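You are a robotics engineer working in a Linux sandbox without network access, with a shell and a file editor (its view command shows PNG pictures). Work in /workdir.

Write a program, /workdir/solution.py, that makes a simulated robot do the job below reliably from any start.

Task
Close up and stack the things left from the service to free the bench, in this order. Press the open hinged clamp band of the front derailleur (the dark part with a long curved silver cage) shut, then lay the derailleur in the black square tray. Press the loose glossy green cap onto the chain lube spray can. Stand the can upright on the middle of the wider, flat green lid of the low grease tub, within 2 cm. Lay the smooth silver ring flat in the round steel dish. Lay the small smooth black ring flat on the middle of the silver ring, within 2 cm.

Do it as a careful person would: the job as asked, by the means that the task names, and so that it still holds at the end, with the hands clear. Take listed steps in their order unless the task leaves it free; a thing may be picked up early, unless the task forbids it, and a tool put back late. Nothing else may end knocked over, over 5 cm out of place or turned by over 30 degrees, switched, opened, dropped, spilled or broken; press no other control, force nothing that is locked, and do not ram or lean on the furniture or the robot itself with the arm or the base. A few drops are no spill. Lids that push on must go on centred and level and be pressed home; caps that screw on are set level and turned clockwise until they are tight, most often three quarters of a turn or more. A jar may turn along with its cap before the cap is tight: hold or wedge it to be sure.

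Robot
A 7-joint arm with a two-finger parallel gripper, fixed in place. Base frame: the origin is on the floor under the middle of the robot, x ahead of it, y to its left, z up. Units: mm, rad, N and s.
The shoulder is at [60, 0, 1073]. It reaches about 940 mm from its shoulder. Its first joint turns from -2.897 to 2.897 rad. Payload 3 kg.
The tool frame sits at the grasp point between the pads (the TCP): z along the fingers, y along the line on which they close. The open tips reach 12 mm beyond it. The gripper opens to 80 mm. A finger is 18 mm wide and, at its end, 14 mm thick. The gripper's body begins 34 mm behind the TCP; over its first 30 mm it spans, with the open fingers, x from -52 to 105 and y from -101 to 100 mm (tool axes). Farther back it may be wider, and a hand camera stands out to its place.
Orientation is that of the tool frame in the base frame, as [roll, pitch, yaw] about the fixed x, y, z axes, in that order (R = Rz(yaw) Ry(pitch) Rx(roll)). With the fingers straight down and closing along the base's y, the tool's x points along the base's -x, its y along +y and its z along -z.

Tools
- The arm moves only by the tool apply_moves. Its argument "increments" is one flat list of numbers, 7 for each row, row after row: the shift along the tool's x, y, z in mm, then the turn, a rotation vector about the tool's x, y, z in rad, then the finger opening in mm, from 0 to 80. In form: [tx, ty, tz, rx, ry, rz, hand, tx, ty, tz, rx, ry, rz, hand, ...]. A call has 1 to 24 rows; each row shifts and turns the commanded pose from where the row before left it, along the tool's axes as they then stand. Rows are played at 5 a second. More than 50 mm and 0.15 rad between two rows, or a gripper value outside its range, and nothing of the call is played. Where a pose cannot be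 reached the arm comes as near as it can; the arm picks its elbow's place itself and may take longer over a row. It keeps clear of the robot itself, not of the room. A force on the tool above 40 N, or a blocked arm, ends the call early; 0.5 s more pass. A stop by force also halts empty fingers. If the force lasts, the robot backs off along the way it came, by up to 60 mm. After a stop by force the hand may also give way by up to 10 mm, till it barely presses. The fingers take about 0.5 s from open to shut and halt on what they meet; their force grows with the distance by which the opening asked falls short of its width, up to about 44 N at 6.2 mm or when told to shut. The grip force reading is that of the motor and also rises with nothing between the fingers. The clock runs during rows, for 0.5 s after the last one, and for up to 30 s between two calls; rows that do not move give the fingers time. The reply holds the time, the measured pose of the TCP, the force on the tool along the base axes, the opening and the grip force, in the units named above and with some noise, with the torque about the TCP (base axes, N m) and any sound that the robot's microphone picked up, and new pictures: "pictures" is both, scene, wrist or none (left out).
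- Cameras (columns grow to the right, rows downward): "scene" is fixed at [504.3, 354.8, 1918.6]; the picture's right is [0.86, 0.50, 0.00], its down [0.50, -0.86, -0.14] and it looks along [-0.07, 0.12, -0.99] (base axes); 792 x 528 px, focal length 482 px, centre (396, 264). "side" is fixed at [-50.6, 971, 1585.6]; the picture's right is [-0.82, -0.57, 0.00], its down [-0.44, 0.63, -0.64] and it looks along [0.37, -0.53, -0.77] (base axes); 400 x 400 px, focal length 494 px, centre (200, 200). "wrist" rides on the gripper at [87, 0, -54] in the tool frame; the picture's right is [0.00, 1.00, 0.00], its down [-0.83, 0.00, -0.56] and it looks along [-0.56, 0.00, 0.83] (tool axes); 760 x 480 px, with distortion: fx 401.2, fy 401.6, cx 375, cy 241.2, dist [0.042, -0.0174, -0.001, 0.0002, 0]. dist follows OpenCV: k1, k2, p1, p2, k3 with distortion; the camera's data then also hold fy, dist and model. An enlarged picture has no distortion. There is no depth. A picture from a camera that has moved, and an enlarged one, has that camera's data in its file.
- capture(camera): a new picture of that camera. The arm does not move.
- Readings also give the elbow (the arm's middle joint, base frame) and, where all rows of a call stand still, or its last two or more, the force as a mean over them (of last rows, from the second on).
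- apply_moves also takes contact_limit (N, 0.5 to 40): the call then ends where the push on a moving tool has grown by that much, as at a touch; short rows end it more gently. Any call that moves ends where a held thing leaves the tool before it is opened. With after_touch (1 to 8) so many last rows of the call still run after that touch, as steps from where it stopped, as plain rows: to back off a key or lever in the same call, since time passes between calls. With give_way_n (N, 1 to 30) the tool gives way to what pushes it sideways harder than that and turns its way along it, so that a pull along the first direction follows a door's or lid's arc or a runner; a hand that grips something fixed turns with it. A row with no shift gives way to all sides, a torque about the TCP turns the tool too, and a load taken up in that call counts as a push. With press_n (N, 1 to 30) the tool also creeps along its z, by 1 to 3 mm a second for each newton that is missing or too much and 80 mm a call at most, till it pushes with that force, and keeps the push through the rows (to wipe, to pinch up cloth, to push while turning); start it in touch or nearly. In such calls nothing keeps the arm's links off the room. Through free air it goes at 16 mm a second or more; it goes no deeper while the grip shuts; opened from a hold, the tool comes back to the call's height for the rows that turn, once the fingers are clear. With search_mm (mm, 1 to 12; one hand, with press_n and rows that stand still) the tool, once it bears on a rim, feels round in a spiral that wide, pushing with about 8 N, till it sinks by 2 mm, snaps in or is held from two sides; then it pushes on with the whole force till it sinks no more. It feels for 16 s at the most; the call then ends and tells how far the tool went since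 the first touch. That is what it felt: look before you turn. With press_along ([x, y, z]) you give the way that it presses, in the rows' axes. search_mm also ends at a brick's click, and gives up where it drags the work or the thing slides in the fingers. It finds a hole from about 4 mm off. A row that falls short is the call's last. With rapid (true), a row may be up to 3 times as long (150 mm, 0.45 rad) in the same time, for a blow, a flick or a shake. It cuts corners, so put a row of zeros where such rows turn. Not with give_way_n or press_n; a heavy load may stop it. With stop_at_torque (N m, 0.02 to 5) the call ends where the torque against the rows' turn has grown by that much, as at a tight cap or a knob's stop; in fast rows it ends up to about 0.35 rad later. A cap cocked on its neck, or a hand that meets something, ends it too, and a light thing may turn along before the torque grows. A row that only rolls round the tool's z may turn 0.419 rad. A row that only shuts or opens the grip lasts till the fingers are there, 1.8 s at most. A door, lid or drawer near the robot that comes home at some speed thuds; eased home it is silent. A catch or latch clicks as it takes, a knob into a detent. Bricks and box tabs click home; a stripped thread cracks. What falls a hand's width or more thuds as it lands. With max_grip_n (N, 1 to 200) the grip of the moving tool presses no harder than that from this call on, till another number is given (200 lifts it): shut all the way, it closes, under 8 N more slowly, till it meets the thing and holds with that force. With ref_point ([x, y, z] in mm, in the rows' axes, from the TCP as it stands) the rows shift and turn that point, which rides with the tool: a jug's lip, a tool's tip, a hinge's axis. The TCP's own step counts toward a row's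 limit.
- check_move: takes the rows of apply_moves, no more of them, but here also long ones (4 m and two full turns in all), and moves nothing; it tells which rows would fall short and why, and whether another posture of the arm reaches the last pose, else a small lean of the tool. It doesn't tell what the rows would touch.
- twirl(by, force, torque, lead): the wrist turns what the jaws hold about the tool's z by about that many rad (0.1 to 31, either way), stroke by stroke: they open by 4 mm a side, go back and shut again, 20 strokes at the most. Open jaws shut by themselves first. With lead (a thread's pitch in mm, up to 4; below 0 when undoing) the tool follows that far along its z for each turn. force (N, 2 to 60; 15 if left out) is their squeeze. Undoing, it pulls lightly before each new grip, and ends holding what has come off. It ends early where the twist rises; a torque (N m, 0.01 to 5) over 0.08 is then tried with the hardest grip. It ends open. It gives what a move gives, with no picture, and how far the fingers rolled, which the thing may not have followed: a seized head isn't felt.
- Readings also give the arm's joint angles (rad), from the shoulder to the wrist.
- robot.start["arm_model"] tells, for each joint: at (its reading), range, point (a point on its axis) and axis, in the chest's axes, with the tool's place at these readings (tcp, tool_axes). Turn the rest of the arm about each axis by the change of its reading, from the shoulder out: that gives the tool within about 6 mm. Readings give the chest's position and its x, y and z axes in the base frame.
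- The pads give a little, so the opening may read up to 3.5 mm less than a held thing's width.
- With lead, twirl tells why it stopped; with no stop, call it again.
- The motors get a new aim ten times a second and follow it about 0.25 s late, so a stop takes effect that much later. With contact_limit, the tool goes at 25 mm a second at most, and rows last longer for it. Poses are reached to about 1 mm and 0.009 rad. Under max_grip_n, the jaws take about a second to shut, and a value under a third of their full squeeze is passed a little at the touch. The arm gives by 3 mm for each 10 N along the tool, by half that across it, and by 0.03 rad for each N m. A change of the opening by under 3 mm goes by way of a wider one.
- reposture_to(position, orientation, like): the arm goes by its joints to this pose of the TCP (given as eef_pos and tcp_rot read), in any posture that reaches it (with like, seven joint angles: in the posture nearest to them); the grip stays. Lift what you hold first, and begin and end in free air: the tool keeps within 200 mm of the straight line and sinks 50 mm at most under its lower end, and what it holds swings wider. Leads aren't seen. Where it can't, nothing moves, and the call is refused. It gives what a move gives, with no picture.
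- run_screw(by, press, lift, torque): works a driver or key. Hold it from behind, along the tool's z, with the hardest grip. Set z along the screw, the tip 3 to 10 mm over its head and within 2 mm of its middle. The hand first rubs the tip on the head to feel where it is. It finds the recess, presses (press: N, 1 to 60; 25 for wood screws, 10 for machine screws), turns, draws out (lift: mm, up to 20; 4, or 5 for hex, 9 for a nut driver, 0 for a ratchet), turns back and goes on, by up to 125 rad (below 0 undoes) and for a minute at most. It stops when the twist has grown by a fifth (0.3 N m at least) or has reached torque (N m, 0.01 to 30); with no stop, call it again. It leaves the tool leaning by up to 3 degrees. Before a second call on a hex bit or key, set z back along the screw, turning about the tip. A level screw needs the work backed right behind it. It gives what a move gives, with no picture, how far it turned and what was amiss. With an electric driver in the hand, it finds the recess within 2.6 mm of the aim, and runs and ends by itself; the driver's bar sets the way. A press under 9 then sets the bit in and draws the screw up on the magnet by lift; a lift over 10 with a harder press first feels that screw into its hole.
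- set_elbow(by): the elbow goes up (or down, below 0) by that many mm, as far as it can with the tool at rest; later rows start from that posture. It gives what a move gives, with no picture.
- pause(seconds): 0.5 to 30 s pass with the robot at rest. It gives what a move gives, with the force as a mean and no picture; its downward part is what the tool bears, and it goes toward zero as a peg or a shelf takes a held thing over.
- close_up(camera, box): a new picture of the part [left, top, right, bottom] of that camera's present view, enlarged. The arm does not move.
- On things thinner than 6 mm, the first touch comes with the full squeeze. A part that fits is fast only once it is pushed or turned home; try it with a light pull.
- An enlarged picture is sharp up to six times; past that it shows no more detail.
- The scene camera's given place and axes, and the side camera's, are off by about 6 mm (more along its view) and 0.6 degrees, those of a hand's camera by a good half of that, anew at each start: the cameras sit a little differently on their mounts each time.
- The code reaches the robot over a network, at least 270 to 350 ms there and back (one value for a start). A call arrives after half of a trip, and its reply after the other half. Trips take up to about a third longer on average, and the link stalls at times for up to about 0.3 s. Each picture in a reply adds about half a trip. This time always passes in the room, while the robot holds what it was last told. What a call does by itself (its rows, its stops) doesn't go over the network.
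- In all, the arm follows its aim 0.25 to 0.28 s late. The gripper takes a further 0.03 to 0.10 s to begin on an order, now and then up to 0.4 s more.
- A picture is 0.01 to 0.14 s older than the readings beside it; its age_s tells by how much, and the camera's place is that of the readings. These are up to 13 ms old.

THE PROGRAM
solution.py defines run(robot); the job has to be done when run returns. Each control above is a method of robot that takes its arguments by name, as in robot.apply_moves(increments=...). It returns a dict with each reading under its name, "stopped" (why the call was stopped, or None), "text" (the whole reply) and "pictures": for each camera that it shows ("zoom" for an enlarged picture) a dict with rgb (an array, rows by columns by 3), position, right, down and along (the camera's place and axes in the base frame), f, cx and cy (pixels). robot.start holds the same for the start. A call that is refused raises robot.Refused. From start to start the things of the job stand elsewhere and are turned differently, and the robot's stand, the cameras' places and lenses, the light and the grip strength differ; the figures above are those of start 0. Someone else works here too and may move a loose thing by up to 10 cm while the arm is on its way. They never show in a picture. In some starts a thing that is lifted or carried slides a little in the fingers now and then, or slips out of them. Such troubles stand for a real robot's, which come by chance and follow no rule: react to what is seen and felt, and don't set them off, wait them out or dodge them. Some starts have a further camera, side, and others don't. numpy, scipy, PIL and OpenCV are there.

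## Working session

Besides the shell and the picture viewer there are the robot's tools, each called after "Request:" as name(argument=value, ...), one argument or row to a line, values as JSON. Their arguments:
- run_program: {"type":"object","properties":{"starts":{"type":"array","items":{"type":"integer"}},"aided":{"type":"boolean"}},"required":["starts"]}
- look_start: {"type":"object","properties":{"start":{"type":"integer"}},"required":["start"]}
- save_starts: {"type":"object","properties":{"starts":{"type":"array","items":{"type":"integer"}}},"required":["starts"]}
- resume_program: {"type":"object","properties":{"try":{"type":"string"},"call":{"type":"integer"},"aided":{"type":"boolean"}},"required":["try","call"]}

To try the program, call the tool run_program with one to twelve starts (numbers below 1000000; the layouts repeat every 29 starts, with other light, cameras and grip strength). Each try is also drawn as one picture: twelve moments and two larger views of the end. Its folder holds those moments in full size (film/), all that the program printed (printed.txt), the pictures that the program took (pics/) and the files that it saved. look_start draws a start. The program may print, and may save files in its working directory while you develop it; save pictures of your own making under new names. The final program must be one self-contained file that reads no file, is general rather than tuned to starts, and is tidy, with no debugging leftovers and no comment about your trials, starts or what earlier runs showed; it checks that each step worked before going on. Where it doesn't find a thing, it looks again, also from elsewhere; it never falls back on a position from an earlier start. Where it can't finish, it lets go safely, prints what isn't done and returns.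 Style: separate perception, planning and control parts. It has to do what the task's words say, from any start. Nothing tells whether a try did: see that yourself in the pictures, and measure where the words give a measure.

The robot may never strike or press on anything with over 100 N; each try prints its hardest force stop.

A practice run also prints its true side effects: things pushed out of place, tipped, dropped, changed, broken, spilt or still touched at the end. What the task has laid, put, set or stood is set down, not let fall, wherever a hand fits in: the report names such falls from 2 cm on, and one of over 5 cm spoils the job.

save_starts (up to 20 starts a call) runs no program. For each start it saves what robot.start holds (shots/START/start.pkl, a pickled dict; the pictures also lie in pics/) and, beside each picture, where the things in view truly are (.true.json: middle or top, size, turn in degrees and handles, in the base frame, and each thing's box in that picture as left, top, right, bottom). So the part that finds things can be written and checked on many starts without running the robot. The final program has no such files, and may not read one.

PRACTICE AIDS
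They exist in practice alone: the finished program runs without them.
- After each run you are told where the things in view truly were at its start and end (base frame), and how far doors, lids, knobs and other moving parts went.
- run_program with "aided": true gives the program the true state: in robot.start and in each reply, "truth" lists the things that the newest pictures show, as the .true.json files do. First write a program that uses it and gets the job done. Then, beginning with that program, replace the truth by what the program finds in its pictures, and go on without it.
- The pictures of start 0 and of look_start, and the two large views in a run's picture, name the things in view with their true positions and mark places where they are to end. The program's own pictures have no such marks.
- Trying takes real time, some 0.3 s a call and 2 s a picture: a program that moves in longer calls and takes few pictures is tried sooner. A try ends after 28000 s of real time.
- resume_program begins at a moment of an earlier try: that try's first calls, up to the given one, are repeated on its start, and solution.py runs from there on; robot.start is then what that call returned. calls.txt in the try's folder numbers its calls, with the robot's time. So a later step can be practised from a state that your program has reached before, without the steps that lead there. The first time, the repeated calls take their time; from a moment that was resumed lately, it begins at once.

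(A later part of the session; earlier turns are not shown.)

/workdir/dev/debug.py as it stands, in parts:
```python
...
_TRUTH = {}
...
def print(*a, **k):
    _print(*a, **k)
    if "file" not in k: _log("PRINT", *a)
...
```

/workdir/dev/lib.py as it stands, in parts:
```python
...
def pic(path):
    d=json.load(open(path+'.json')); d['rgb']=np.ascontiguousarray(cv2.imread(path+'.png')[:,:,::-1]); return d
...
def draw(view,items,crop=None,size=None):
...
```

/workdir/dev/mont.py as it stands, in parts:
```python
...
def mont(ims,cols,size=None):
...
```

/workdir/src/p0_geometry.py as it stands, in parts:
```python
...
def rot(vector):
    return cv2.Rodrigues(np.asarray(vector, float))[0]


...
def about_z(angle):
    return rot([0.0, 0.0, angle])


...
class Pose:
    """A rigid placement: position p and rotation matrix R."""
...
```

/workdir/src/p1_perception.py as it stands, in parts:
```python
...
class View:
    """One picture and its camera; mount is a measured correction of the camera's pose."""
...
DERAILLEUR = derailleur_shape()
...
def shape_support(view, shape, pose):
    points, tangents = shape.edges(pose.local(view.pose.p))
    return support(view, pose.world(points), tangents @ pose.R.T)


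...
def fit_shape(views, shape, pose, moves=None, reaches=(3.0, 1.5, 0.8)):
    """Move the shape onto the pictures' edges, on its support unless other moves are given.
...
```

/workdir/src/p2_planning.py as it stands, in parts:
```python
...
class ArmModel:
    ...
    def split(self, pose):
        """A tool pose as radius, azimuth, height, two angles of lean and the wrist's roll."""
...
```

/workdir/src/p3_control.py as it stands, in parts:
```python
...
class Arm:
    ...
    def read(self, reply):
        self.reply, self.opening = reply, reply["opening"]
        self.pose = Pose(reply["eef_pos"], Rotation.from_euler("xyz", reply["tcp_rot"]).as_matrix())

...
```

```bash
cd /workdir && cat src/p3_control.py src/p4_job.py
```

```text
# ======================================================================================
# Control: moving the arm, looking with its camera, taking things and setting them down
# ======================================================================================

FREE_PACE, CARRY_PACE, GUARDED_PACE, TOUCH_PACE = 42.0, 25.0, 4.5, 1.5  # mm a row


class Setback(Exception):
    """Something went otherwise than planned; the step may be tried again."""


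class Missing(Exception):
    """A thing of the job was not found anywhere."""


class Arm:
    """The robot's moves, each reckoned from the pose that it last reported."""

    def __init__(self, robot, model):
        self.robot, self.model, self.jaws = robot, model, 80.0
        self.read(robot.start)

    def read(self, reply):
        self.reply, self.opening = reply, reply["opening"]
        self.pose = Pose(reply["eef_pos"], Rotation.from_euler("xyz", reply["tcp_rot"]).as_matrix())

    def play(self, poses, limit=None):
        """Go through the poses. With a force limit, tells whether a touch ended the move."""
        rows = [[*a.local(b.p), *rotvec(a.R.T @ b.R), self.jaws] for a, b in zip([self.pose] + poses, poses)]
        options = {"contact_limit": limit} if limit else {}
        for k in range(0, len(rows), 24):
            self.read(self.robot.apply_moves(increments=np.ravel(rows[k:k + 24]).tolist(), **options))
            stopped = self.reply["stopped"]
            if stopped and limit and "force" in stopped:
                return True
            if stopped:
                raise Setback(stopped)
        if self.pose.gap(poses[-1])[0] > 15:
            raise Setback("the arm fell short of its aim")
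        return False

    def move(self, goal, pace):
        if np.max(np.array(self.pose.gap(goal)) / [0.5, 0.005]) > 1:
            self.play(self.model.leg(self.pose, goal, pace))

    def feel(self, goal, limit, pace=GUARDED_PACE):
        """Go slowly to the goal or to a touch; tells whether it touched."""
        shift, turn = self.pose.gap(goal)
        count = max(1, math.ceil(shift / pace), math.ceil(turn / 0.05))
        return self.play(self.model.between(self.pose, goal, np.arange(1, count + 1) / count), limit)

    def creep(self, goal):
        """Go slowly to a goal in free air."""
        if self.feel(goal, 7.0) and self.feel(goal, 7.0):
            raise Setback("the hand met something on its way")

    def settle(self, goal):
        """Creep to the goal, and correct what is left of the error."""
        for _ in range(3):
            self.creep(goal)
            if np.max(np.array(self.pose.gap(goal)) / [1.0, 0.01]) < 1:
                break

    def set_jaws(self, opening):
        self.jaws = min(float(opening), 80.0)
        self.play([self.pose] * 3)

    def weight(self):
        self.read(self.robot.pause(seconds=2.0))
        return -self.reply["force"][2]

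    def heard(self, sound):
        return any(line.startswith("heard") and sound in line for line in self.reply["text"].splitlines())


class Handler:
    """Finds things with the cameras, and takes and places them under the hand camera's eye."""

    def __init__(self, robot):
        self.robot, self.bench = robot, Bench()
        self.model = ArmModel(robot.start)
        self.planner, self.arm = Planner(self.model, self.bench), Arm(robot, self.model)
        self.camera = self.arm.pose.inverse() @ View(robot.start["pictures"]["wrist"]).given
        self.fixed_cameras = [name for name in ("scene", "side") if name in robot.start["pictures"]]
        self.mount, self.hold = None, None
        self.view, self.view_reply, self.found_in = None, None, {}

    # ------------------------------------------------------------------------ moving

    def travel(self, goal):
        """Go up, across and down to the goal; down by feel where something near stands higher."""
        arm, pace = self.arm, CARRY_PACE if self.hold else FREE_PACE
        if flat_distance(arm.pose.p, goal.p) > 15 or arm.pose.gap(goal)[1] > 0.2:
            height = self.planner.crossing_height(arm.pose, goal, arm.opening, self.hold)
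            arm.move(arm.pose.at_height(height), pace)
            arm.move(goal.at_height(height), pace)
        near = self.planner.surroundings(goal.p, 220)[:-1]
        clear = near[:, 2].max() + 25 if len(near) else 0
        if goal.p[2] < min(clear, arm.pose.p[2]):
            arm.move(goal.at_height(min(clear, arm.pose.p[2])), CARRY_PACE)
            arm.creep(goal)
        else:
            arm.move(goal, CARRY_PACE if goal.p[2] < arm.pose.p[2] else pace)
        self.check_hold()

    def rise(self):
        self.travel(self.arm.pose.at_height(max(self.arm.pose.p[2], self.bench.height + TRAVEL_HEIGHT)))

    @staticmethod
    def chosen(plan, what):
        if math.isinf(plan[0]):
            raise Setback(f"the arm has no clear way to {what}")
        return plan[1]

    # ------------------------------------------------------------------------ looking

    def look(self):
        """The hand camera's picture from here, with the fingers and what they hold left out."""
        if self.view_reply is not self.arm.reply:
            view = View(self.robot.capture(camera="wrist")["pictures"]["wrist"], self.mount)
            tool = view.given @ self.camera.inverse()
            for hull in finger_hulls(self.arm.opening):
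                view.hide(tool.world(hull))
            if self.hold:
                held = held_pose(view, self.hold.shape, tool @ self.hold.pose, tool)
                self.hold.pose = tool.inverse() @ held
                for part in self.hold.shape.parts:
                    view.hide(held.world(part))
            self.view, self.view_reply = view, self.arm.reply
        return self.view

    def aim_camera(self, point):
        """Bring the point into view; tells whether the arm could."""
        plan = self.planner.view_of(point, self.camera, self.arm.pose, self.hold)
        if not math.isinf(plan[0]):
            self.travel(plan[1])
        return not math.isinf(plan[0])

    def survey(self, shapes):
        """Note where the start's pictures show the things, and calibrate the hand camera."""
        views = [View(self.robot.start["pictures"][name]) for name in ("scene", "wrist")]
        for shape in shapes:
            for view in views:
                leads = self.bench.leads(view, shape, self.model.shoulder, REACH)
                if leads and leads[0].match + leads[0].score > 1.25:
                    self.bench.poses[shape] = leads[0].pose
                    break
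        for point in [pose.p for pose in self.bench.poses.values()][:3] + self.planner.sweep()[:2]:
            views = []
            for pose in self.planner.calibration_views(point, self.camera):
                self.travel(pose)
                views.append(self.look())
            result = calibrate(views, point)
            if result:
                self.mount = result[0]
                self.bench.set_height(result[1])
                return
        raise Setback("the hand camera could not be calibrated")

    def places_to_look(self, shape):
        """Where it was last seen, then where the fixed cameras show it, then everywhere."""
        if shape in self.bench.poses:
            yield self.bench.poses[shape].p
        for _ in range(2):
            for name in self.fixed_cameras:
                view = View(self.robot.capture(camera=name)["pictures"][name])
                for lead in self.bench.leads(view, shape, self.model.shoulder, REACH)[:2]:
                    yield lead.pose.p
            self.aim_camera(max(self.planner.sweep()[:12], key=lambda point: flat_distance(point, self.arm.pose.p)))
        yield from self.planner.sweep()

    def in_view(self, shape):
        """Whether the camera, from where it is, has the whole of the thing's known place near it."""
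        if shape not in self.bench.poses:
            return False
        points = (self.arm.pose @ self.camera).local(self.bench.poses[shape].world(shape.hull))
        slopes = points[:, :2] / np.maximum(points[:, 2:], 1)
        return points[:, 2].max() < 480 and np.all(np.abs(slopes + [0, 0.13]) < [0.8, 0.42])

    def see(self, shape, around):
        pose = self.bench.recognise(self.look(), shape, around, 170)
        if pose is not None:
            self.found_in[shape] = self.view
        return pose

    def find(self, shape):
        """The thing's pose, from a fresh picture of the hand camera."""
        pose = self.see(shape, self.bench.poses[shape].p) if self.in_view(shape) else None
        places = self.places_to_look(shape)
        while pose is None:
            point = next(places, None)
            if point is None:
                raise Missing(f"the {shape.name} was not found")
            if self.aim_camera(point + UP * shape.height / 2):
                pose = self.see(shape, point)
        return pose

    def approach(self, shape, plan, rise):
        """Hover over the planned tool pose, and give that pose as it is after a last look."""
        for _ in range(5):
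            expected, goal = self.bench.poses[shape], self.chosen(plan(), f"the {shape.name}")
            held = self.hold.pose if self.hold else Pose()
            self.travel(self.planner.lookout(goal, rise, self.hold))
            seen = self.bench.recognise(self.look(), shape, expected.p, 130)
            if seen is not None:
                slide = held @ self.hold.pose.inverse() if self.hold else Pose()
                fitted = seen @ expected.inverse() @ goal @ slide
                if np.max(np.array(fitted.gap(goal)) / [10, 0.12]) < 1:
                    return fitted
            if seen is None or flat_distance(seen.p, expected.p) > 10:
                self.find(shape)
        raise Setback(f"the {shape.name} was not where it had just been seen")

    # ------------------------------------------------------------------------ handling

    def litter_around(self, shape):
        pose = self.bench.poses[shape]
        view = copy.copy(self.found_in[shape])
        view.usable = view.usable.copy()
        view.hide(pose.world(shape.hull), 6)
        return clutter(view, pose.p + UP * 4, 80)

    def take(self, shape, place, rise):
        """Take the thing with a grip that also suits the way of placing it."""
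        arm = self.arm
        self.find(shape)
        grip = self.planner.grip(shape, place, arm.pose)
        if grip is None:
            raise Setback(f"the arm cannot both take and place the {shape.name}")
        arm.jaws = min(80.0, GRIP_WIDTH[shape] + GRIP_PLAY[shape])
        goal = self.approach(shape, lambda: self.planner.pick(shape, grip, arm.pose, self.litter_around(shape)), rise)
        arm.settle(goal.raised(grip.p[2] if shape.height < 20 else 28))
        if arm.feel(goal, 6.0, 3.0):
            if arm.pose.p[2] > goal.p[2] + 3.5:
                raise Setback(f"the fingers met something on their way to the {shape.name}")
            arm.move(arm.pose.raised(1.0), TOUCH_PACE)
        arm.set_jaws(0)
        if abs(arm.opening - GRIP_WIDTH[shape]) > 4:
            raise Setback(f"the fingers did not close on the {shape.name}")
        held = arm.pose.inverse() @ self.bench.poses.pop(shape)
        held = held.shifted([0, grip.inverse().p[1] - held.p[1], 0])
        if isinstance(shape, Turned):
            held.R = rot(swing(grip.R[2], held.axis)) @ grip.R.T
        self.hold = Hold(shape, held, arm.pose @ held)
        arm.move(arm.pose.raised(15), GUARDED_PACE)
        self.check_hold()

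    def check_hold(self):
        if self.hold and self.arm.opening < GRIP_WIDTH[self.hold.shape] - 8:
            raise Setback(f"the {self.hold.shape.name} left the fingers")

    def set_down(self, goal):
        """Lower the held thing till it rests at about the goal."""
        self.arm.settle(goal.raised(12))
        for _ in range(2):
            touched = self.arm.feel(goal.raised(-12), 4.0, TOUCH_PACE)
            self.check_hold()
            if touched and self.arm.pose.p[2] < goal.p[2] + 5:
                return
        raise Setback(f"the {self.hold.shape.name} did not come to rest where it should")

    def let_go(self, rise):
        """Open the fingers a little, note where the thing is, and draw the hand up."""
        arm, hold = self.arm, self.hold
        self.note(hold.shape, arm.pose @ hold.pose)
        self.hold = None
        arm.set_jaws(GRIP_WIDTH[hold.shape] + GRIP_PLAY[hold.shape])
        arm.move(arm.pose.raised(30), GUARDED_PACE * 2)
        self.travel(arm.pose.raised(rise - 30))

    def note(self, shape, pose):
        """Take the thing to stand upright under this pose until it is seen again."""
        upright = Pose(pose.p, None if isinstance(shape, Turned) else about_z(pose.yaw))
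        self.bench.poses[shape] = upright.at_height(self.bench.rest_height(shape, pose.p))

    def put(self, target, place, rise, retreat):
        """Carry the held thing to the target, set it down as place plans it, and let go."""
        goal = self.approach(target, lambda: place(self.hold), rise)
        self.travel(goal.raised(rise))
        self.set_down(goal)
        self.let_go(retreat)

    def recover(self):
        """After a setback: put back what is still held, open the fingers and rise."""
        arm, hold = self.arm, self.hold
        if hold:
            arm.weight()
            if arm.opening > GRIP_WIDTH[hold.shape] - 8:
                self.put_back()
            else:
                self.note(hold.shape, arm.pose @ hold.pose)
                self.hold = None
        elif arm.jaws == 0 and arm.opening > 2:
            arm.set_jaws(arm.opening + 10)
        self.rise()

    def put_back(self):
        """Set the held thing down where it was taken, or failing that where it is."""
        arm = self.arm
        try:
            goal = self.chosen(self.planner.back(self.hold, arm.pose), "where the thing was taken")
            self.travel(goal.raised(45))
        except Setback:
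            goal = arm.pose.raised(self.bench.height - (arm.pose @ self.hold.pose).p[2])
        arm.feel(goal.raised(-10), 5.0, 3.0)
        self.let_go(60)


# ======================================================================================
# The job: each step, the check that it holds, and their order
# ======================================================================================

TRIES = 5


class Job:
    def __init__(self, robot):
        self.handler = Handler(robot)
        self.arm, self.planner, self.bench = self.handler.arm, self.handler.planner, self.handler.bench
        self.steps = [("press the clamp band shut", self.shut_band, self.band_is_shut),
                      ("lay the derailleur in the tray", self.lay_derailleur, self.derailleur_is_in_tray),
                      ("press the cap onto the can", self.press_cap, self.cap_is_on),
                      ("stand the can on the grease tub", self.stand_can, self.can_is_on_tub),
                      ("lay the silver ring in the dish", self.lay_silver_ring, self.silver_ring_is_in_dish),
                      ("lay the black ring on the silver ring", self.lay_black_ring, self.black_ring_is_on_silver)]
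        self.done = set()

    # ------------------------------------------------------------------------ the steps

    def shut_band(self):
        handler, arm = self.handler, self.arm
        handler.find(DERAILLEUR)
        arm.jaws = 0.0
        start = handler.approach(DERAILLEUR, lambda: self.planner.band_press(arm.pose), 55)
        pose = self.bench.poses[DERAILLEUR]
        arm.settle(start)
        arm.play([Pose(pose.world(point), start.R) for point in band_stroke()[1:]], 15.0)
        pressed = Pose(pose.world(BAND_PRESSED), start.R)
        arm.move(arm.pose.raised(10), GUARDED_PACE)
        arm.creep(pressed.raised(10))
        touched = arm.feel(pressed.raised(-7), 10.0, 1.0)
        height = arm.pose.p[2] - pressed.p[2]
        handler.travel(arm.pose.raised(80))
        if not touched or abs(height) > 3:
            raise Setback("the fingers did not come to rest on the shut band")

    def lay_derailleur(self):
        def place(hold):
            tray = self.bench.poses[TRAY]
            wheels = tray.local(clutter(self.handler.found_in[TRAY], tray.p + UP * 9, 125))
            return self.planner.in_tray(hold, wheels[np.all(np.abs(wheels[:, :2]) < np.array(TRAY_INSIDE) - 10, 1)], self.arm.pose)

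        self.handler.find(TRAY)
        self.handler.take(DERAILLEUR, place, 90)
        self.handler.put(TRAY, place, 60, 120)

    def centring_on(self, target, rise):
        return lambda hold: self.planner.centred(hold, target, rise, self.arm.pose)

    def press_cap(self):
        handler, arm, place = self.handler, self.arm, self.centring_on(CAN, CAP_SEAT)
        handler.find(CAN)
        handler.take(CAP, place, 60)
        seat = handler.approach(CAN, lambda: place(handler.hold), 48)
        handler.travel(seat.raised(48))
        arm.settle(seat.raised(42))
        unladen = arm.weight()
        handler.set_down(seat)
        for force in (15.0, 25.0, 33.0):
            arm.feel(seat.raised(-15), force, 1.0)
            if arm.heard("snap") or self.can_comes_along(seat, unladen):
                break
        else:
            raise Setback("the cap did not go home")
        del self.bench.poses[CAN]
        handler.hold = Hold(CAPPED_CAN, handler.hold.pose @ Pose(-UP * CAP_SEAT))
        handler.let_go(70)

    def can_comes_along(self, seat, unladen):
        """Try the cap with a light pull: when it is fast, the hand bears the can's weight."""
        self.arm.move(seat.raised(6), TOUCH_PACE)
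        fast = self.arm.weight() > unladen + 1.4
        self.arm.feel(seat.raised(-8), 5.0, 1.0)
        return fast

    def stand_can(self):
        self.stack(CAPPED_CAN, TUB, TUB.height, 25, 70)

    def lay_silver_ring(self):
        self.stack(SILVER_RING, DISH, DISH_FLOOR, 75, 110)

    def lay_black_ring(self):
        self.stack(BLACK_RING, SILVER_RING, SILVER_RING.height, 55, 100)

    def stack(self, shape, target, top, rise, retreat):
        place = self.centring_on(target, top)
        self.handler.find(target)
        self.handler.take(shape, place, 55)
        self.handler.put(target, place, rise, retreat)

    # ------------------------------------------------------------------------ the checks

    def band_is_shut(self):
        pose = self.handler.find(DERAILLEUR)
        return band_opening(self.handler.view, pose) < math.radians(25)

    def derailleur_is_in_tray(self):
        pose, tray = self.handler.find(DERAILLEUR), self.bench.poses.get(TRAY)
        return tray is not None and bool(np.all(np.abs(tray.local(pose.p)[:2]) < np.array(TRAY_INSIDE) - 15))

    def cap_is_on(self):
        return self.handler.find(CAPPED_CAN) is not None

    def rests_on(self, shape, target, within):
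        pose, under = self.handler.find(shape), self.bench.poses[target]
        return flat_distance(pose.p, under.p) < within and pose.p[2] > under.p[2] + 5

    def can_is_on_tub(self):
        return self.rests_on(CAPPED_CAN, TUB, 10)

    def silver_ring_is_in_dish(self):
        return self.rests_on(SILVER_RING, DISH, 35)

    def black_ring_is_on_silver(self):
        return self.rests_on(BLACK_RING, SILVER_RING, 6)

    # ------------------------------------------------------------------------ the order

    def carry_out(self, name, step, holds):
        """Do a step till its check holds."""
        for _ in range(TRIES):
            try:
                step()
                if holds():
                    self.done.add(name)
                    return
                print(f"{name}: it does not hold yet")
            except Setback as setback:
                print(f"{name}: {setback}")
                self.handler.recover()
        raise Setback(f"could not {name}")

    def work(self):
        self.handler.survey([DERAILLEUR, TRAY, CAN, CAP, TUB, SILVER_RING, DISH, BLACK_RING])
        for name, step, holds in self.steps:
            self.carry_out(name, step, holds)
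        self.handler.rise()


def run(robot):
    job = Job(robot)
    try:
        job.work()
    except (Setback, Missing, robot.Refused) as reason:
        print(f"Stopping: {reason}")
        job.handler.recover()
    left = [name for name, _, _ in job.steps if name not in job.done]
    print("Not done: " + "; ".join(left) if left else "All steps are done.")
```

```bash
cd /workdir && cat dev/debug.py dev/sum.py dev/lib.py dev/mk.sh dev/mont.py
```

```text
# ---------------------------------------------------------------- development logging
import time as _t, pickle as _pk
_LOG = open("log.txt", "w")
_T0 = _t.time()
def _log(*a): print("%5.0f" % (_t.time() - _T0), *a, file=_LOG, flush=True)
_NAMES = {"derailleur": "front derailleur", "black tray": "gear tray", "spray can": "chain lube can", "capped spray can": "chain lube can",
          "grease tub": "grease tub lid", "silver ring": "headset cup", "steel dish": "parts dish", "black ring": "headset spacer", "green cap": "lid"}
_TRUTH = {}
def _f(v, n=1): return "[" + " ".join(("%." + str(n) + "f") % x for x in v) + "]"
class _Spy:
    def __init__(s, r): s.r = r; s.start = r.start; s.Refused = r.Refused; s.n = 0; s.take(r.start)
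    def take(s, rep):
        for t in rep.get("truth") or []:
            if t["name"] not in _NAMES.values(): continue
            old = _TRUTH.get(t["name"]); _TRUTH[t["name"]] = t
            if "top" in t: t["centre"] = t["top"]
            if old and "centre" in t and "centre" in old and (np.abs(np.array(t["centre"]) - old["centre"]).max() > 3 or abs((t.get("tilt") or 0) - (old.get("tilt") or 0)) > 2):
                far = "eef_pos" in rep and flat_distance(rep["eef_pos"], t["centre"]) > 50
                _log("      TRUTH-MOVED" if far else "      truth", t["name"], t["centre"], t.get("yaw"), "tilt", t.get("tilt"), "was", old["centre"])
    def __getattr__(s, name):
        def call(**k):
            rep = getattr(s.r, name)(**k); s.n += 1
            extra = [l for l in rep.get("text", "").splitlines() if l.startswith("heard") or "reach" in l]
            if name == "capture": _log("#%d capture" % s.n, k["camera"])
            elif "eef_pos" in rep:
                _log("#%d" % s.n, name[:5], "%2d" % (len(k.get("increments", [])) // 7), k.get("contact_limit", ""), "t%.0f" % rep["time_s"], _f(rep["eef_pos"]), "F", _f(rep["force"]), "op", rep["opening"],
                     "q", _f(rep["joint angles"]), ("touch" if "as much as was asked" in (rep["stopped"] or "") else "STOP " + rep["stopped"][:200] if rep["stopped"] else ""), *extra)
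            s.take(rep)
            return rep
        return call
def _wrap(cls, name, show):
    old = getattr(cls, name)
    def new(self, *a, **k):
        out = old(self, *a, **k); show(self, out, *a); return out
    setattr(cls, name, new)
def _seen(bench, out, view, shape, *a):
    if out is None: return _log("   NOT seen", shape.name); 
    t = _TRUTH.get(_NAMES[shape.name]); err = ""
    if t: err = "err " + _f(out.p[:2] - np.array(t.get("centre", t.get("top"))[:2]))
    _log("   seen", shape.name, _f(out.p), "yaw %.0f tilt %.0f" % (math.degrees(out.yaw), math.degrees(out.tilt)), "match %.2f share %.2f" % shape_support(view, shape, out), err)
_wrap(Bench, "recognise", _seen)
_wrap(Bench, "leads", lambda b, out, view, shape, *a: _log("   leads", shape.name, *[_f(s.pose.p[:2], 0) + "%.2f" % (s.match + s.score) for s in out[:3]]))
_wrap(Planner, "best", lambda p, out, *a: _log("   plan %.2f" % out[0], *([_f(p.model.split(out[1]), 2)] if len(out) > 1 else [])))
def _wrapf(name, show):
    old = globals()[name]
    def new(*a, **k):
        out = old(*a, **k); show(out, *a); return out
    globals()[name] = new
_wrapf("calibrate", lambda out, *a: _log("   calibrate", out and (_f(out[0].p), _f(rotvec(out[0].R), 4), "%.2f" % out[1])))
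_wrapf("band_opening", lambda out, *a: _log("   band %.0f" % math.degrees(out)))
_wrapf("held_pose", lambda out, view, shape, expected, tool: _log("   held", shape.name, "shift", _f((out.p - expected.p) @ tool.R), "turn %.3f" % out.gap(expected)[1], "match %.2f -> %.2f" % (shape_support(view, shape, expected)[0], shape_support(view, shape, out)[0])))
_print = print
def print(*a, **k):
    _print(*a, **k)
    if "file" not in k: _log("PRINT", *a)
_run = run
def run(robot):
    _run(_Spy(robot))
    _log("end")
import sys,re,glob
for pat in sys.argv[1:]:
  for d in sorted(glob.glob('/workdir/runs/%s*'%pat)):
    print('==',d.split('/')[-1]); last=''
    for l in open(d+'/log.txt'):
        l=l.rstrip(); m=re.search(r'#\d+',l)
        if m: last=m.group()
        show=any(k in l for k in ('PRINT','NOT','STOP','TRUTH-','calibrate','reach',' end'))
        if 'heard' in l and 'snap' not in l: show=True
        if ' seen ' in l and 'NOT' not in l:
            mt=float(re.search(r'match (\S+)',l).group(1)); e=re.search(r'err \[(\S+) (\S+)\]',l)
            show|= mt<0.7 or bool(e and abs(complex(float(e.group(1)),float(e.group(2))))>3.5)
        if ' held ' in l:
            v=[float(x) for x in re.search(r'shift \[(.*?)\]',l).group(1).split()]; t=float(re.search(r'turn (\S+)',l).group(1))
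            show|= max(map(abs,v))>3 or t>0.05 or float(l.split()[-1])<0.5
        if ' plan ' in l and False: show=True
        if show: print(last.ljust(5),re.sub(r' +',' ',re.sub(r'q \[.*?\]','',l))[:230])
import glob,json,pickle,sys,time
_src=''.join(open(f).read() for f in sorted(glob.glob('/workdir/src/p*.py')))
open('/tmp/sol_cat.py','w').write(_src)
exec(compile(_src,'/tmp/sol_cat.py','exec'))
from mont import mont
def pic(path):
    d=json.load(open(path+'.json')); d['rgb']=np.ascontiguousarray(cv2.imread(path+'.png')[:,:,::-1]); return d
def pkl(run,n):
    return list(pickle.load(open(f'/workdir/runs/{run}/{n}.pkl','rb'))['pictures'].values())[0]
def draw(view,items,crop=None,size=None):
    im=np.ascontiguousarray(view.rgb[:,:,::-1]).copy(); k=1
    allp=[]
    for shape,pose in items:
        P,_=shape.edges(pose.local(view.pose.p)); allp.append(view.project(pose.world(P)))
    o=np.zeros(2)
    if crop and allp:
        a=np.vstack(allp); c=(a.min(0)+a.max(0))/2; h=max((a.max(0)-a.min(0)).max()*crop/2,20); o=c-h; k=size/(2*h)
        im=cv2.warpAffine(im,np.array([[k,0,-o[0]*k],[0,k,-o[1]*k]]),(size,size),flags=cv2.INTER_CUBIC)
    for uv in allp:
        for u,v in (uv-o)*k:
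            if abs(u)<1e4 and abs(v)<1e4: cv2.circle(im,(int(round(u*16)),int(round(v*16))),12,(0,0,255),-1,cv2.LINE_AA,4)
    return im
#!/bin/bash
cd /workdir
if [ "$1" = final ]; then cat src/p*.py > solution.py; else cat src/p*.py dev/debug.py "$@" > solution.py; fi
python -m py_compile solution.py && rm -rf __pycache__ && wc -l solution.py
import cv2,numpy as np,sys
def mont(ims,cols,size=None):
    if size is None: size=(max(i.shape[1] for i in ims),max(i.shape[0] for i in ims))
    out=[]
    for im in ims:
        s=min(size[0]/im.shape[1],size[1]/im.shape[0])
        if abs(s-1)>1e-6: im=cv2.resize(im,None,fx=s,fy=s,interpolation=cv2.INTER_AREA if s<1 else cv2.INTER_CUBIC)
        c=np.zeros((size[1],size[0],3),np.uint8); c[:im.shape[0],:im.shape[1]]=im[:size[1],:size[0]]; out.append(c)
    while len(out)%cols: out.append(np.zeros_like(out[0]))
    return np.vstack([np.hstack(out[i:i+cols]) for i in range(0,len(out),cols)])
if __name__=='__main__':
    out=sys.argv[1]; cols=int(sys.argv[2]); w=int(sys.argv[3]); h=int(sys.argv[4])
    ims=[]
    for f in sys.argv[5:]:
        im=cv2.imread(f); cv2.putText(im,f[-28:],(5,18),0,0.6,(0,0,255),2); ims.append(im)
    cv2.imwrite(out,mont(ims,cols,(w,h)))
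```

```bash
cd /workdir && python - <<'E'
import re
s=open('dev/debug.py').read()
s=s.replace('''            old = _TRUTH.get(t["name"]); _TRUTH[t["name"]] = t
''','''            if t["name"] == "gear tray" and "tilt" not in t: continue
            old = _TRUTH.get(t["name"]); _TRUTH[t["name"]] = t
''')
open('dev/debug.py','w').write(s)
s=open('dev/sum.py').read()
s=s.replace("if ' held ' in l:","if ' held ' in l and 'shift' in l:")
s=s.replace("        if show:","        if 'gear tray' in l and 'TRUTH' in l and '763.0]' in l: show=False\n        if show:")
open('dev/sum.py','w').write(s)
E
python dev/sum.py 011 | cut -c1-200
```

```text
== 011_start1
#14    94 calibrate ('[-0.0 1.0 -10.1]', '[0.0028 0.0012 0.0015]', '758.28')
#17    105 seen derailleur [414.2 -497.6 758.3] yaw -137 tilt 0 match 0.64 share 0.99 err [-2.8 -3.6]
#27    122 PRINT press the clamp band shut: it does not hold yet
#30    133 seen derailleur [414.2 -496.7 758.3] yaw -137 tilt 0 match 0.66 share 1.00 err [-2.8 -3.7]
#40    151 PRINT press the clamp band shut: it does not hold yet
#43    160 seen derailleur [414.9 -495.2 758.3] yaw -136 tilt 0 match 0.63 share 1.00 err [-2.1 -2.2]
#53    179 PRINT press the clamp band shut: it does not hold yet
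#56    197 seen derailleur [414.5 -497.7 758.3] yaw -137 tilt 0 match 0.65 share 1.00 err [-2.5 -3.7]
#67    213 PRINT press the clamp band shut: it does not hold yet
#71    236 seen derailleur [415.0 -496.1 758.3] yaw -137 tilt 0 match 0.66 share 1.00 err [-2.0 -2.1]
#81    254 PRINT press the clamp band shut: it does not hold yet
#81    254 PRINT Stopping: could not press the clamp band shut
#81    254 PRINT Not done: press the clamp band shut; lay the derailleur in the tray; press the cap onto the can; stand the can on the grease tub; lay the silver ring in the dish; lay the black ring o
#81    254 end
== 011_start2
#15    91 calibrate ('[2.2 2.1 0.6]', '[0.0003 0.0009 0.0008]', '759.44')
#62    194 seen spray can [949.2 66.2 759.4] yaw 0 tilt 0 match 0.78 share 1.00 err [3.2 2.2]
#112   310 held capped spray can shift [-7.4 -0.0 4.3] turn 0.010 match 0.61 -> 0.87
#158   380 TRUTH-MOVED headset spacer [414.0, -398.0, 765.0] 13.0 tilt 0 was [478.0, -400.0, 765.0]
#182   418 PRINT All steps are done.
#182   418 end
== 011_start3
#15    89 calibrate ('[-2.2 -3.2 -0.2]', '[0.0026 0.0042 -0.0003]', '759.52')
#18    98 seen derailleur [710.0 -31.8 759.5] yaw 164 tilt 0 match 0.72 share 0.81 err [4.0 -0.8]
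#31    116 seen black tray [787.2 -245.3 759.5] yaw 168 tilt 0 match 0.67 share 1.00 err [-3.8 -5.3]
#37    134 seen derailleur [711.8 -32.6 759.5] yaw 163 tilt 0 match 0.65 share 0.94 err [4.8 -1.6]
#48    155 held derailleur shift [-2.3 0.0 3.8] turn 0.012 match 0.30 -> 0.67
#48    155 NOT seen black tray
#57    189 held derailleur shift [-5.3 0.0 4.4] turn 0.138 match 0.31 -> 0.56
#57    191 NOT seen black tray
#62    207 held derailleur shift [-0.5 -0.0 1.5] turn 0.145 match 0.50 -> 0.77
#65    226 seen black tray [787.8 -241.6 759.5] yaw 170 tilt 0 match 0.89 share 0.29 err [-3.2 -1.6]
#77    257 seen derailleur [782.0 -259.0 763.0] yaw -130 tilt 0 match 0.88 share 1.00 err [2.0 3.0]
#81    267 seen spray can [562.3 669.4 759.5] yaw 0 tilt 0 match 0.65 share 1.00 err [1.3 2.4]
#88    288 seen green cap [560.8 441.1 759.5] yaw 0 tilt 0 match 0.64 share 1.00 err [0.8 1.1]
#96    299 held green cap shift [-7.4 -0.0 11.6] turn 0.050 match 0.62 -> 0.73
#96    300 seen spray can [560.8 669.5 759.5] yaw 0 tilt 0 match 0.61 share 0.95 err [-0.2 2.5]
#98    304 seen spray can [561.0 668.4 759.5] yaw 0 tilt 0 match 0.68 share 0.94 err [0.0 1.4]
#106   315 PRINT press the cap onto the can: the green cap did not come to rest where it should
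#119   340 seen spray can [561.8 670.4 759.5] yaw 0 tilt 0 match 0.64 share 1.00 err [0.8 3.4]
#126   356 seen green cap [566.5 438.9 759.5] yaw 0 tilt 0 match 0.65 share 1.00 err [0.5 0.9]
#134   373 held green cap shift [-6.2 -0.0 10.7] turn 0.061 match 0.63 -> 0.74
#134   374 NOT seen spray can
#134   374 NOT seen spray can
#149   400 PRINT press the cap onto the can: the green cap did not come to rest where it should
#162   430 seen spray can [561.8 670.2 759.5] yaw 0 tilt 0 match 0.65 share 1.00 err [0.8 3.2]
#169   444 seen green cap [572.1 437.1 759.5] yaw 0 tilt 0 match 0.66 share 1.00 err [1.1 1.1]
#178   458 held green cap shift [-7.3 -0.0 11.6] turn 0.049 match 0.60 -> 0.71
#178   459 seen spray can [561.4 670.3 759.5] yaw 0 tilt 0 match 0.61 share 0.95 err [0.4 3.3]
#193   481 PRINT press the cap onto the can: the green cap did not come to rest where it should
#206   505 seen spray can [561.9 670.2 759.5] yaw 0 tilt 0 match 0.65 share 1.00 err [0.9 3.2]
#213   520 seen green cap [577.3 437.2 759.5] yaw 0 tilt 0 match 0.67 share 1.00 err [0.3 1.2]
#222   538 held green cap shift [-6.3 0.0 11.1] turn 0.056 match 0.55 -> 0.72
#222   538 seen spray can [561.3 669.4 759.5] yaw 0 tilt 0 match 0.66 share 0.95 err [0.3 2.4]
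#234   556 PRINT press the cap onto the can: the green cap did not come to rest where it should
#237   562 #237 apply 16 t586 [580.3 435.8 988.4] F [-0.5 0.1 0.8] op 0.2 STOP stopped in row 16: the held thing left the tool; the commanded pose is now the measured one heard: thud, thud, thud
#246   576 seen spray can [561.8 670.7 759.5] yaw 0 tilt 0 match 0.65 share 1.00 err [0.8 3.7]
#249   579 NOT seen green cap
#264   616 NOT seen green cap
#267   620 NOT seen green cap
#270   624 NOT seen green cap
#273   629 NOT seen green cap
#276   633 NOT seen green cap
#279   639 NOT seen green cap
#283   646 NOT seen green cap
#286   651 NOT seen green cap
#290   657 NOT seen green cap
#294   665 NOT seen green cap
#298   673 NOT seen green cap
#304   687 NOT seen green cap
#307   693 NOT seen green cap
#312   704 NOT seen green cap
#316   708 NOT seen green cap
#322   721 NOT seen green cap
#325   727 NOT seen green cap
#328   732 NOT seen green cap
#328   732 PRINT Stopping: the green cap was not found
#329   733 PRINT Not done: press the cap onto the can; stand the can on the grease tub; lay the silver ring in the dish; lay the black ring on the silver ring
#329   733 end
== 011_start4
#15    100 calibrate ('[-2.7 -0.9 2.1]', '[0.0071 0.0035 -0.0058]', '759.74')
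#50    176 held derailleur shift [-0.4 0.0 -2.7] turn 0.073 match 0.46 -> 0.64
#50    177 seen black tray [714.5 312.7 759.7] yaw 145 tilt 0 match 0.85 share 0.24 err [-3.5 0.7]
#81    264 held green cap shift [7.2 -0.0 -21.5] turn 0.221 match 0.75 -> 0.92
#84    271 held green cap shift [1.9 -0.0 2.1] turn 0.061 match 0.76 -> 0.87
#91    283 PRINT press the cap onto the can: the hand met something on its way
#227   504 PRINT All steps are done.
#227   504 end
== 011_start5
#14    81 calibrate ('[1.1 2.8 -15.7]', '[-0.0049 -0.0026 -0.0029]', '759.69')
#17    95 NOT seen derailleur
#21    104 seen derailleur [607.4 375.6 759.7] yaw 147 tilt 0 match 0.66 share 1.00 err [0.4 -0.4]
#24    113 NOT seen derailleur
#31    128 NOT seen derailleur
#35    135 seen derailleur [607.3 376.1 759.7] yaw 147 tilt 0 match 0.69 share 1.00 err [0.3 0.1]
#38    141 NOT seen derailleur
#45    159 NOT seen derailleur
#49    171 PRINT press the clamp band shut: the derailleur was not where it had just been seen
#52    191 NOT seen derailleur
#59    218 NOT seen derailleur
#63    232 seen derailleur [607.4 376.0 759.7] yaw 147 tilt 0 match 0.66 share 1.00 err [0.4 0.0]
#66    240 NOT seen derailleur
#73    260 NOT seen derailleur
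#77    270 seen derailleur [607.1 375.6 759.7] yaw 147 tilt 0 match 0.66 share 1.00 err [0.1 -0.4]
#80    277 NOT seen derailleur
#84    286 PRINT press the clamp band shut: the derailleur was not where it had just been seen
#87    300 NOT seen derailleur
#94    318 NOT seen derailleur
#98    327 seen derailleur [607.2 375.8 759.7] yaw 147 tilt 0 match 0.65 share 1.00 err [0.2 -0.2]
#101   334 NOT seen derailleur
#108   352 NOT seen derailleur
#115   370 NOT seen derailleur
#119   378 PRINT press the clamp band shut: the derailleur was not where it had just been seen
#122   391 NOT seen derailleur
#129   407 NOT seen derailleur
#137   423 NOT seen derailleur
#141   430 seen derailleur [607.4 375.9 759.7] yaw 147 tilt 0 match 0.69 share 1.00 err [0.4 -0.1]
#144   436 NOT seen derailleur
#151   449 NOT seen derailleur
#155   456 seen derailleur [607.3 376.0 759.7] yaw 147 tilt 0 match 0.65 share 1.00 err [0.3 -0.0]
#155   456 PRINT press the clamp band shut: the derailleur was not where it had just been seen
#155   458 seen derailleur [607.2 375.9 759.7] yaw 147 tilt 0 match 0.65 share 1.00 err [0.2 -0.1]
#158   464 NOT seen derailleur
#165   475 NOT seen derailleur
#172   487 NOT seen derailleur
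#176   495 seen derailleur [606.9 374.6 759.7] yaw 146 tilt 0 match 0.66 share 1.00 err [-0.1 -1.4]
#180   502 NOT seen derailleur
#184   510 seen derailleur [606.5 375.2 759.7] yaw 146 tilt 0 match 0.69 share 1.00 err [-0.5 -0.8]
#187   518 NOT seen derailleur
#191   524 PRINT press the clamp band shut: the derailleur was not where it had just been seen
#191   524 PRINT Stopping: could not press the clamp band shut
#191   524 PRINT Not done: press the clamp band shut; lay the derailleur in the tray; press the cap onto the can; stand the can on the grease tub; lay the silver ring in the dish; lay the black ring o
#191   524 end
== 011_start6
#14    85 calibrate ('[-2.9 3.4 -6.6]', '[0.0041 -0.0015 0.0016]', '759.79')
#17    95 NOT seen derailleur
#24    111 NOT seen derailleur
#31    123 NOT seen derailleur
#38    137 NOT seen derailleur
#45    148 NOT seen derailleur
#49    160 PRINT press the clamp band shut: the derailleur was not where it had just been seen
#52    177 NOT seen derailleur
#59    202 NOT seen derailleur
#66    220 NOT seen derailleur
#73    239 NOT seen derailleur
#80    258 NOT seen derailleur
#84    268 PRINT press the clamp band shut: the derailleur was not where it had just been seen
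#87    278 NOT seen derailleur
#94    294 NOT seen derailleur
#101   308 NOT seen derailleur
#108   325 NOT seen derailleur
#115   339 NOT seen derailleur
#119   347 PRINT press the clamp band shut: the derailleur was not where it had just been seen
#122   362 NOT seen derailleur
#128   375 NOT seen derailleur
#135   387 NOT seen derailleur
#142   401 NOT seen derailleur
#149   415 NOT seen derailleur
#153   421 PRINT press the clamp band shut: the derailleur was not where it had just been seen
#156   430 NOT seen derailleur
#163   441 NOT seen derailleur
#170   452 NOT seen derailleur
#177   463 NOT seen derailleur
#184   474 NOT seen derailleur
#188   480 PRINT press the clamp band shut: the derailleur was not where it had just been seen
#188   480 PRINT Stopping: could not press the clamp band shut
#188   480 PRINT Not done: press the clamp band shut; lay the derailleur in the tray; press the cap onto the can; stand the can on the grease tub; lay the silver ring in the dish; lay the black ring o
#188   480 end
```

```bash
cd /workdir && cat > dev/rl.py <<'E'
from lib import *
import re
def calib(run):
    for l in open(f'/workdir/runs/{run}/log.txt'):
        m=re.search(r"calibrate \('\[(.*?)\]', '\[(.*?)\]', '(.*?)'",l)
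        if m: return Pose([float(x) for x in m.group(1).split()],rot([float(x) for x in m.group(2).split()])),float(m.group(3))
def rview(run,n,cam='wrist'):
    return View(pic(f'/workdir/runs/{run}/pics/{n:03d}_{cam}'),calib(run)[0] if cam=='wrist' else None)
E
ls runs/011_start5/pics | head -30; grep -n "seen derailleur" runs/011_start5/log.txt | head -5; grep -n "seen derailleur" runs/011_start6/log.txt | head -5; grep -n "seen derailleur" runs/011_start1/log.txt | head -5; sed -n 1,60p runs/011_start5/log.txt | grep -v TRUTH | cut -c1-170
```

```text
000_scene.json
000_scene.png
000_side.json
000_side.png
000_wrist.json
000_wrist.png
006_wrist.json
006_wrist.png
010_wrist.json
010_wrist.png
015_wrist.json
015_wrist.png
019_wrist.json
019_wrist.png
023_wrist.json
023_wrist.png
028_wrist.json
028_wrist.png
032_wrist.json
032_wrist.png
037_wrist.json
037_wrist.png
041_wrist.json
041_wrist.png
046_wrist.json
046_wrist.png
050_wrist.json
050_wrist.png
055_wrist.json
055_wrist.png
49:   87    seen derailleur [607.9 376.3 759.7] yaw 148 tilt 0 match 0.73 share 1.00 err [0.9 0.3]
60:   95    NOT seen derailleur
74:  104    seen derailleur [607.4 375.6 759.7] yaw 147 tilt 0 match 0.66 share 1.00 err [0.4 -0.4]
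85:  113    NOT seen derailleur
99:  120    seen derailleur [607.2 376.0 759.7] yaw 147 tilt 0 match 0.74 share 1.00 err [0.2 0.0]
45:   89    seen derailleur [511.7 227.0 759.8] yaw -39 tilt 0 match 0.77 share 1.00 err [2.7 0.0]
56:   95    NOT seen derailleur
70:  104    seen derailleur [510.5 227.0 759.8] yaw -39 tilt 0 match 0.78 share 1.00 err [1.5 0.0]
81:  111    NOT seen derailleur
95:  118    seen derailleur [510.9 227.0 759.8] yaw -39 tilt 0 match 0.78 share 1.00 err [1.9 0.0]
52:   96    seen derailleur [415.1 -494.2 758.3] yaw -136 tilt 0 match 0.85 share 1.00 err [-1.9 -0.2]
63:  105    seen derailleur [414.2 -497.6 758.3] yaw -137 tilt 0 match 0.64 share 0.99 err [-2.8 -3.6]
95:  122    seen derailleur [415.3 -493.8 758.3] yaw -135 tilt 0 match 0.82 share 1.00 err [-1.7 -0.8]
98:  124    seen derailleur [415.3 -493.8 758.3] yaw -135 tilt 0 match 0.82 share 1.00 err [-1.7 -0.8]
109:  133    seen derailleur [414.2 -496.7 758.3] yaw -137 tilt 0 match 0.66 share 1.00 err [-2.8 -3.7]
   24    leads derailleur [609 381]1.48 [876 99]1.11 [864 97]1.11
   35    leads black tray [799 325]1.88 [782 313]1.50 [781 319]1.46
   40    leads spray can [25 810]1.46 [626 534]1.22 [678 598]1.11
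   48    leads green cap [160 643]1.89 [174 635]1.47
   53    leads grease tub [241 751]1.91
   53    leads silver ring [390 371]1.91 [495 362]1.61 [-43 862]1.37
   54    leads steel dish [343 506]1.68
   56    leads black ring [493 360]1.71 [723 1]1.20 [159 328]1.20
   66 #1 apply 24  t27 [494.6 378.6 1095.6] F [-0.9 -0.5 0.1] op 79.9 q [0.9 -0.1 -0.2 2.2 -0.3 0.8 -1.4] 
   67 #2 apply 13  t31 [558.8 377.1 1096.5] F [-0.4 -0.1 0.9] op 79.9 q [0.9 0.0 -0.2 2.1 -0.5 0.7 -2.2] 
   67 #3 apply  5  t32 [558.1 376.8 1025.1] F [-0.5 0.8 0.5] op 79.9 q [0.9 0.1 -0.2 2.2 -0.5 0.5 -2.1] 
   69 #4 capture wrist
   69       truth gear tray [799.0, 319.0, 763.0] -145.0 tilt None was [799.0, 319.0, 777.0]
   69       truth gear tray [799.0, 319.0, 777.0] -145.0 tilt 0 was [799.0, 319.0, 763.0]
   70 #5 apply 15  t37 [644.5 300.8 1023.8] F [-0.4 -0.6 0.1] op 79.9 q [0.8 0.4 -0.3 1.7 0.1 1.1 -1.6] 
   71 #6 apply  1  t38 [645.6 301.7 1025.0] F [0.0 0.6 0.2] op 79.9 q [0.8 0.4 -0.3 1.7 0.1 1.1 -1.6] 
   72 #7 capture wrist
   72       truth gear tray [799.0, 319.0, 763.0] -145.0 tilt None was [799.0, 319.0, 777.0]
   72       truth gear tray [799.0, 319.0, 777.0] -145.0 tilt 0 was [799.0, 319.0, 763.0]
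   74 #8 apply 24  t44 [606.0 380.6 1025.0] F [-0.2 -0.1 -0.2] op 79.9 q [1.0 0.5 -0.6 1.6 0.5 1.3 0.7] 
   75 #9 apply  7  t47 [600.5 391.5 1023.9] F [-0.1 0.0 -0.6] op 79.9 q [1.1 0.5 -0.6 1.5 0.6 1.3 1.0] 
   75 #10 apply  1  t48 [598.5 391.1 1025.8] F [0.1 -0.6 0.5] op 79.9 q [1.1 0.5 -0.6 1.5 0.6 1.3 1.0] 
   76 #11 capture wrist
   76       truth gear tray [799.0, 319.0, 763.0] -145.0 tilt None was [799.0, 319.0, 777.0]
   76       truth gear tray [799.0, 319.0, 777.0] -145.0 tilt 0 was [799.0, 319.0, 763.0]
   77 #12 apply 15  t52 [538.4 331.1 1026.8] F [0.1 0.2 0.4] op 79.9 q [1.1 0.2 -0.5 2.0 0.1 1.0 -0.1] 
   78 #13 apply  1  t53 [537.2 332.3 1025.2] F [-0.4 0.3 -0.1] op 79.9 q [1.1 0.2 -0.5 2.0 0.1 1.0 -0.1] 
   79 #14 capture wrist
   79       truth gear tray [799.0, 319.0, 763.0] -145.0 tilt None was [799.0, 319.0, 777.0]
   79       truth gear tray [799.0, 319.0, 777.0] -145.0 tilt 0 was [799.0, 319.0, 763.0]
   81    calibrate ('[1.1 2.8 -15.7]', '[-0.0049 -0.0026 -0.0029]', '759.69')
   87    seen derailleur [607.9 376.3 759.7] yaw 148 tilt 0 match 0.73 share 1.00 err [0.9 0.3]
   87    plan 0.06 [721.41 0.59 826.20 0.00 0.00 -0.41]
   89 #15 apply  6  t60 [658.7 404.4 1025.4] F [0.0 -0.2 -0.5] op 0.0 q [0.9 0.6 -0.4 1.3 0.3 1.2 -0.6] 
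   90 #16 apply 10  t63 [657.0 403.5 880.8] F [0.1 0.3 -1.0] op 0.0 q [0.9 0.8 -0.4 1.5 0.3 1.0 -0.6] 
   92 #17 capture wrist
   92       truth gear tray [799.0, 319.0, 763.0] -145.0 tilt None was [799.0, 319.0, 777.0]
   92       truth gear tray [799.0, 319.0, 777.0] -145.0 tilt 0 was [799.0, 319.0, 763.0]
   95    NOT seen derailleur
```

```bash
cd /workdir && cat >> dev/rl.py <<'E'
def capmap(run):
    ns=[int(re.search(r'#(\d+) capture',l).group(1)) for l in open(f'/workdir/runs/{run}/log.txt') if ' capture ' in l]
    fs=[f[:-4] for f in sorted(glob.glob(f'/workdir/runs/{run}/pics/*.png'),key=lambda f:int(f.split('/')[-1].split('_')[0])) if not f.split('/')[-1].startswith('000')]
    return dict(zip(ns,fs))
def cview(run,n):
    f=capmap(run)[n]
    return View(pic(f),calib(run)[0] if f.endswith('wrist') else None)
E
cat > dev/t10.py <<'E'
from rl import *
ims=[]
for run,n,p,yaw in [('011_start5',14,(607.9,376.3,759.7),148),('011_start5',17,(607.9,376.3,759.7),148),('011_start6',17,(511.7,227,759.8),-39),('011_start1',17,(415.1,-494.2,758.3),-136)]:
    v=cview(run,n); pose=Pose(p,about_z(math.radians(yaw)))
    pose=fit_shape([v],DERAILLEUR,pose)
    print(shape_support(v,DERAILLEUR,pose))
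    ims.append(draw(v,[(DERAILLEUR,pose)],1.3,700))
cv2.imwrite('/workdir/view/m1.png',mont(ims,2))
E
cd dev && python t10.py
```

```text
(0.7409058013889737, 1.0)
(0.4789325008026046, 0.846286701208981)
(0.5309798093251787, 1.0)
(0.6033745107020744, 1.0)
```

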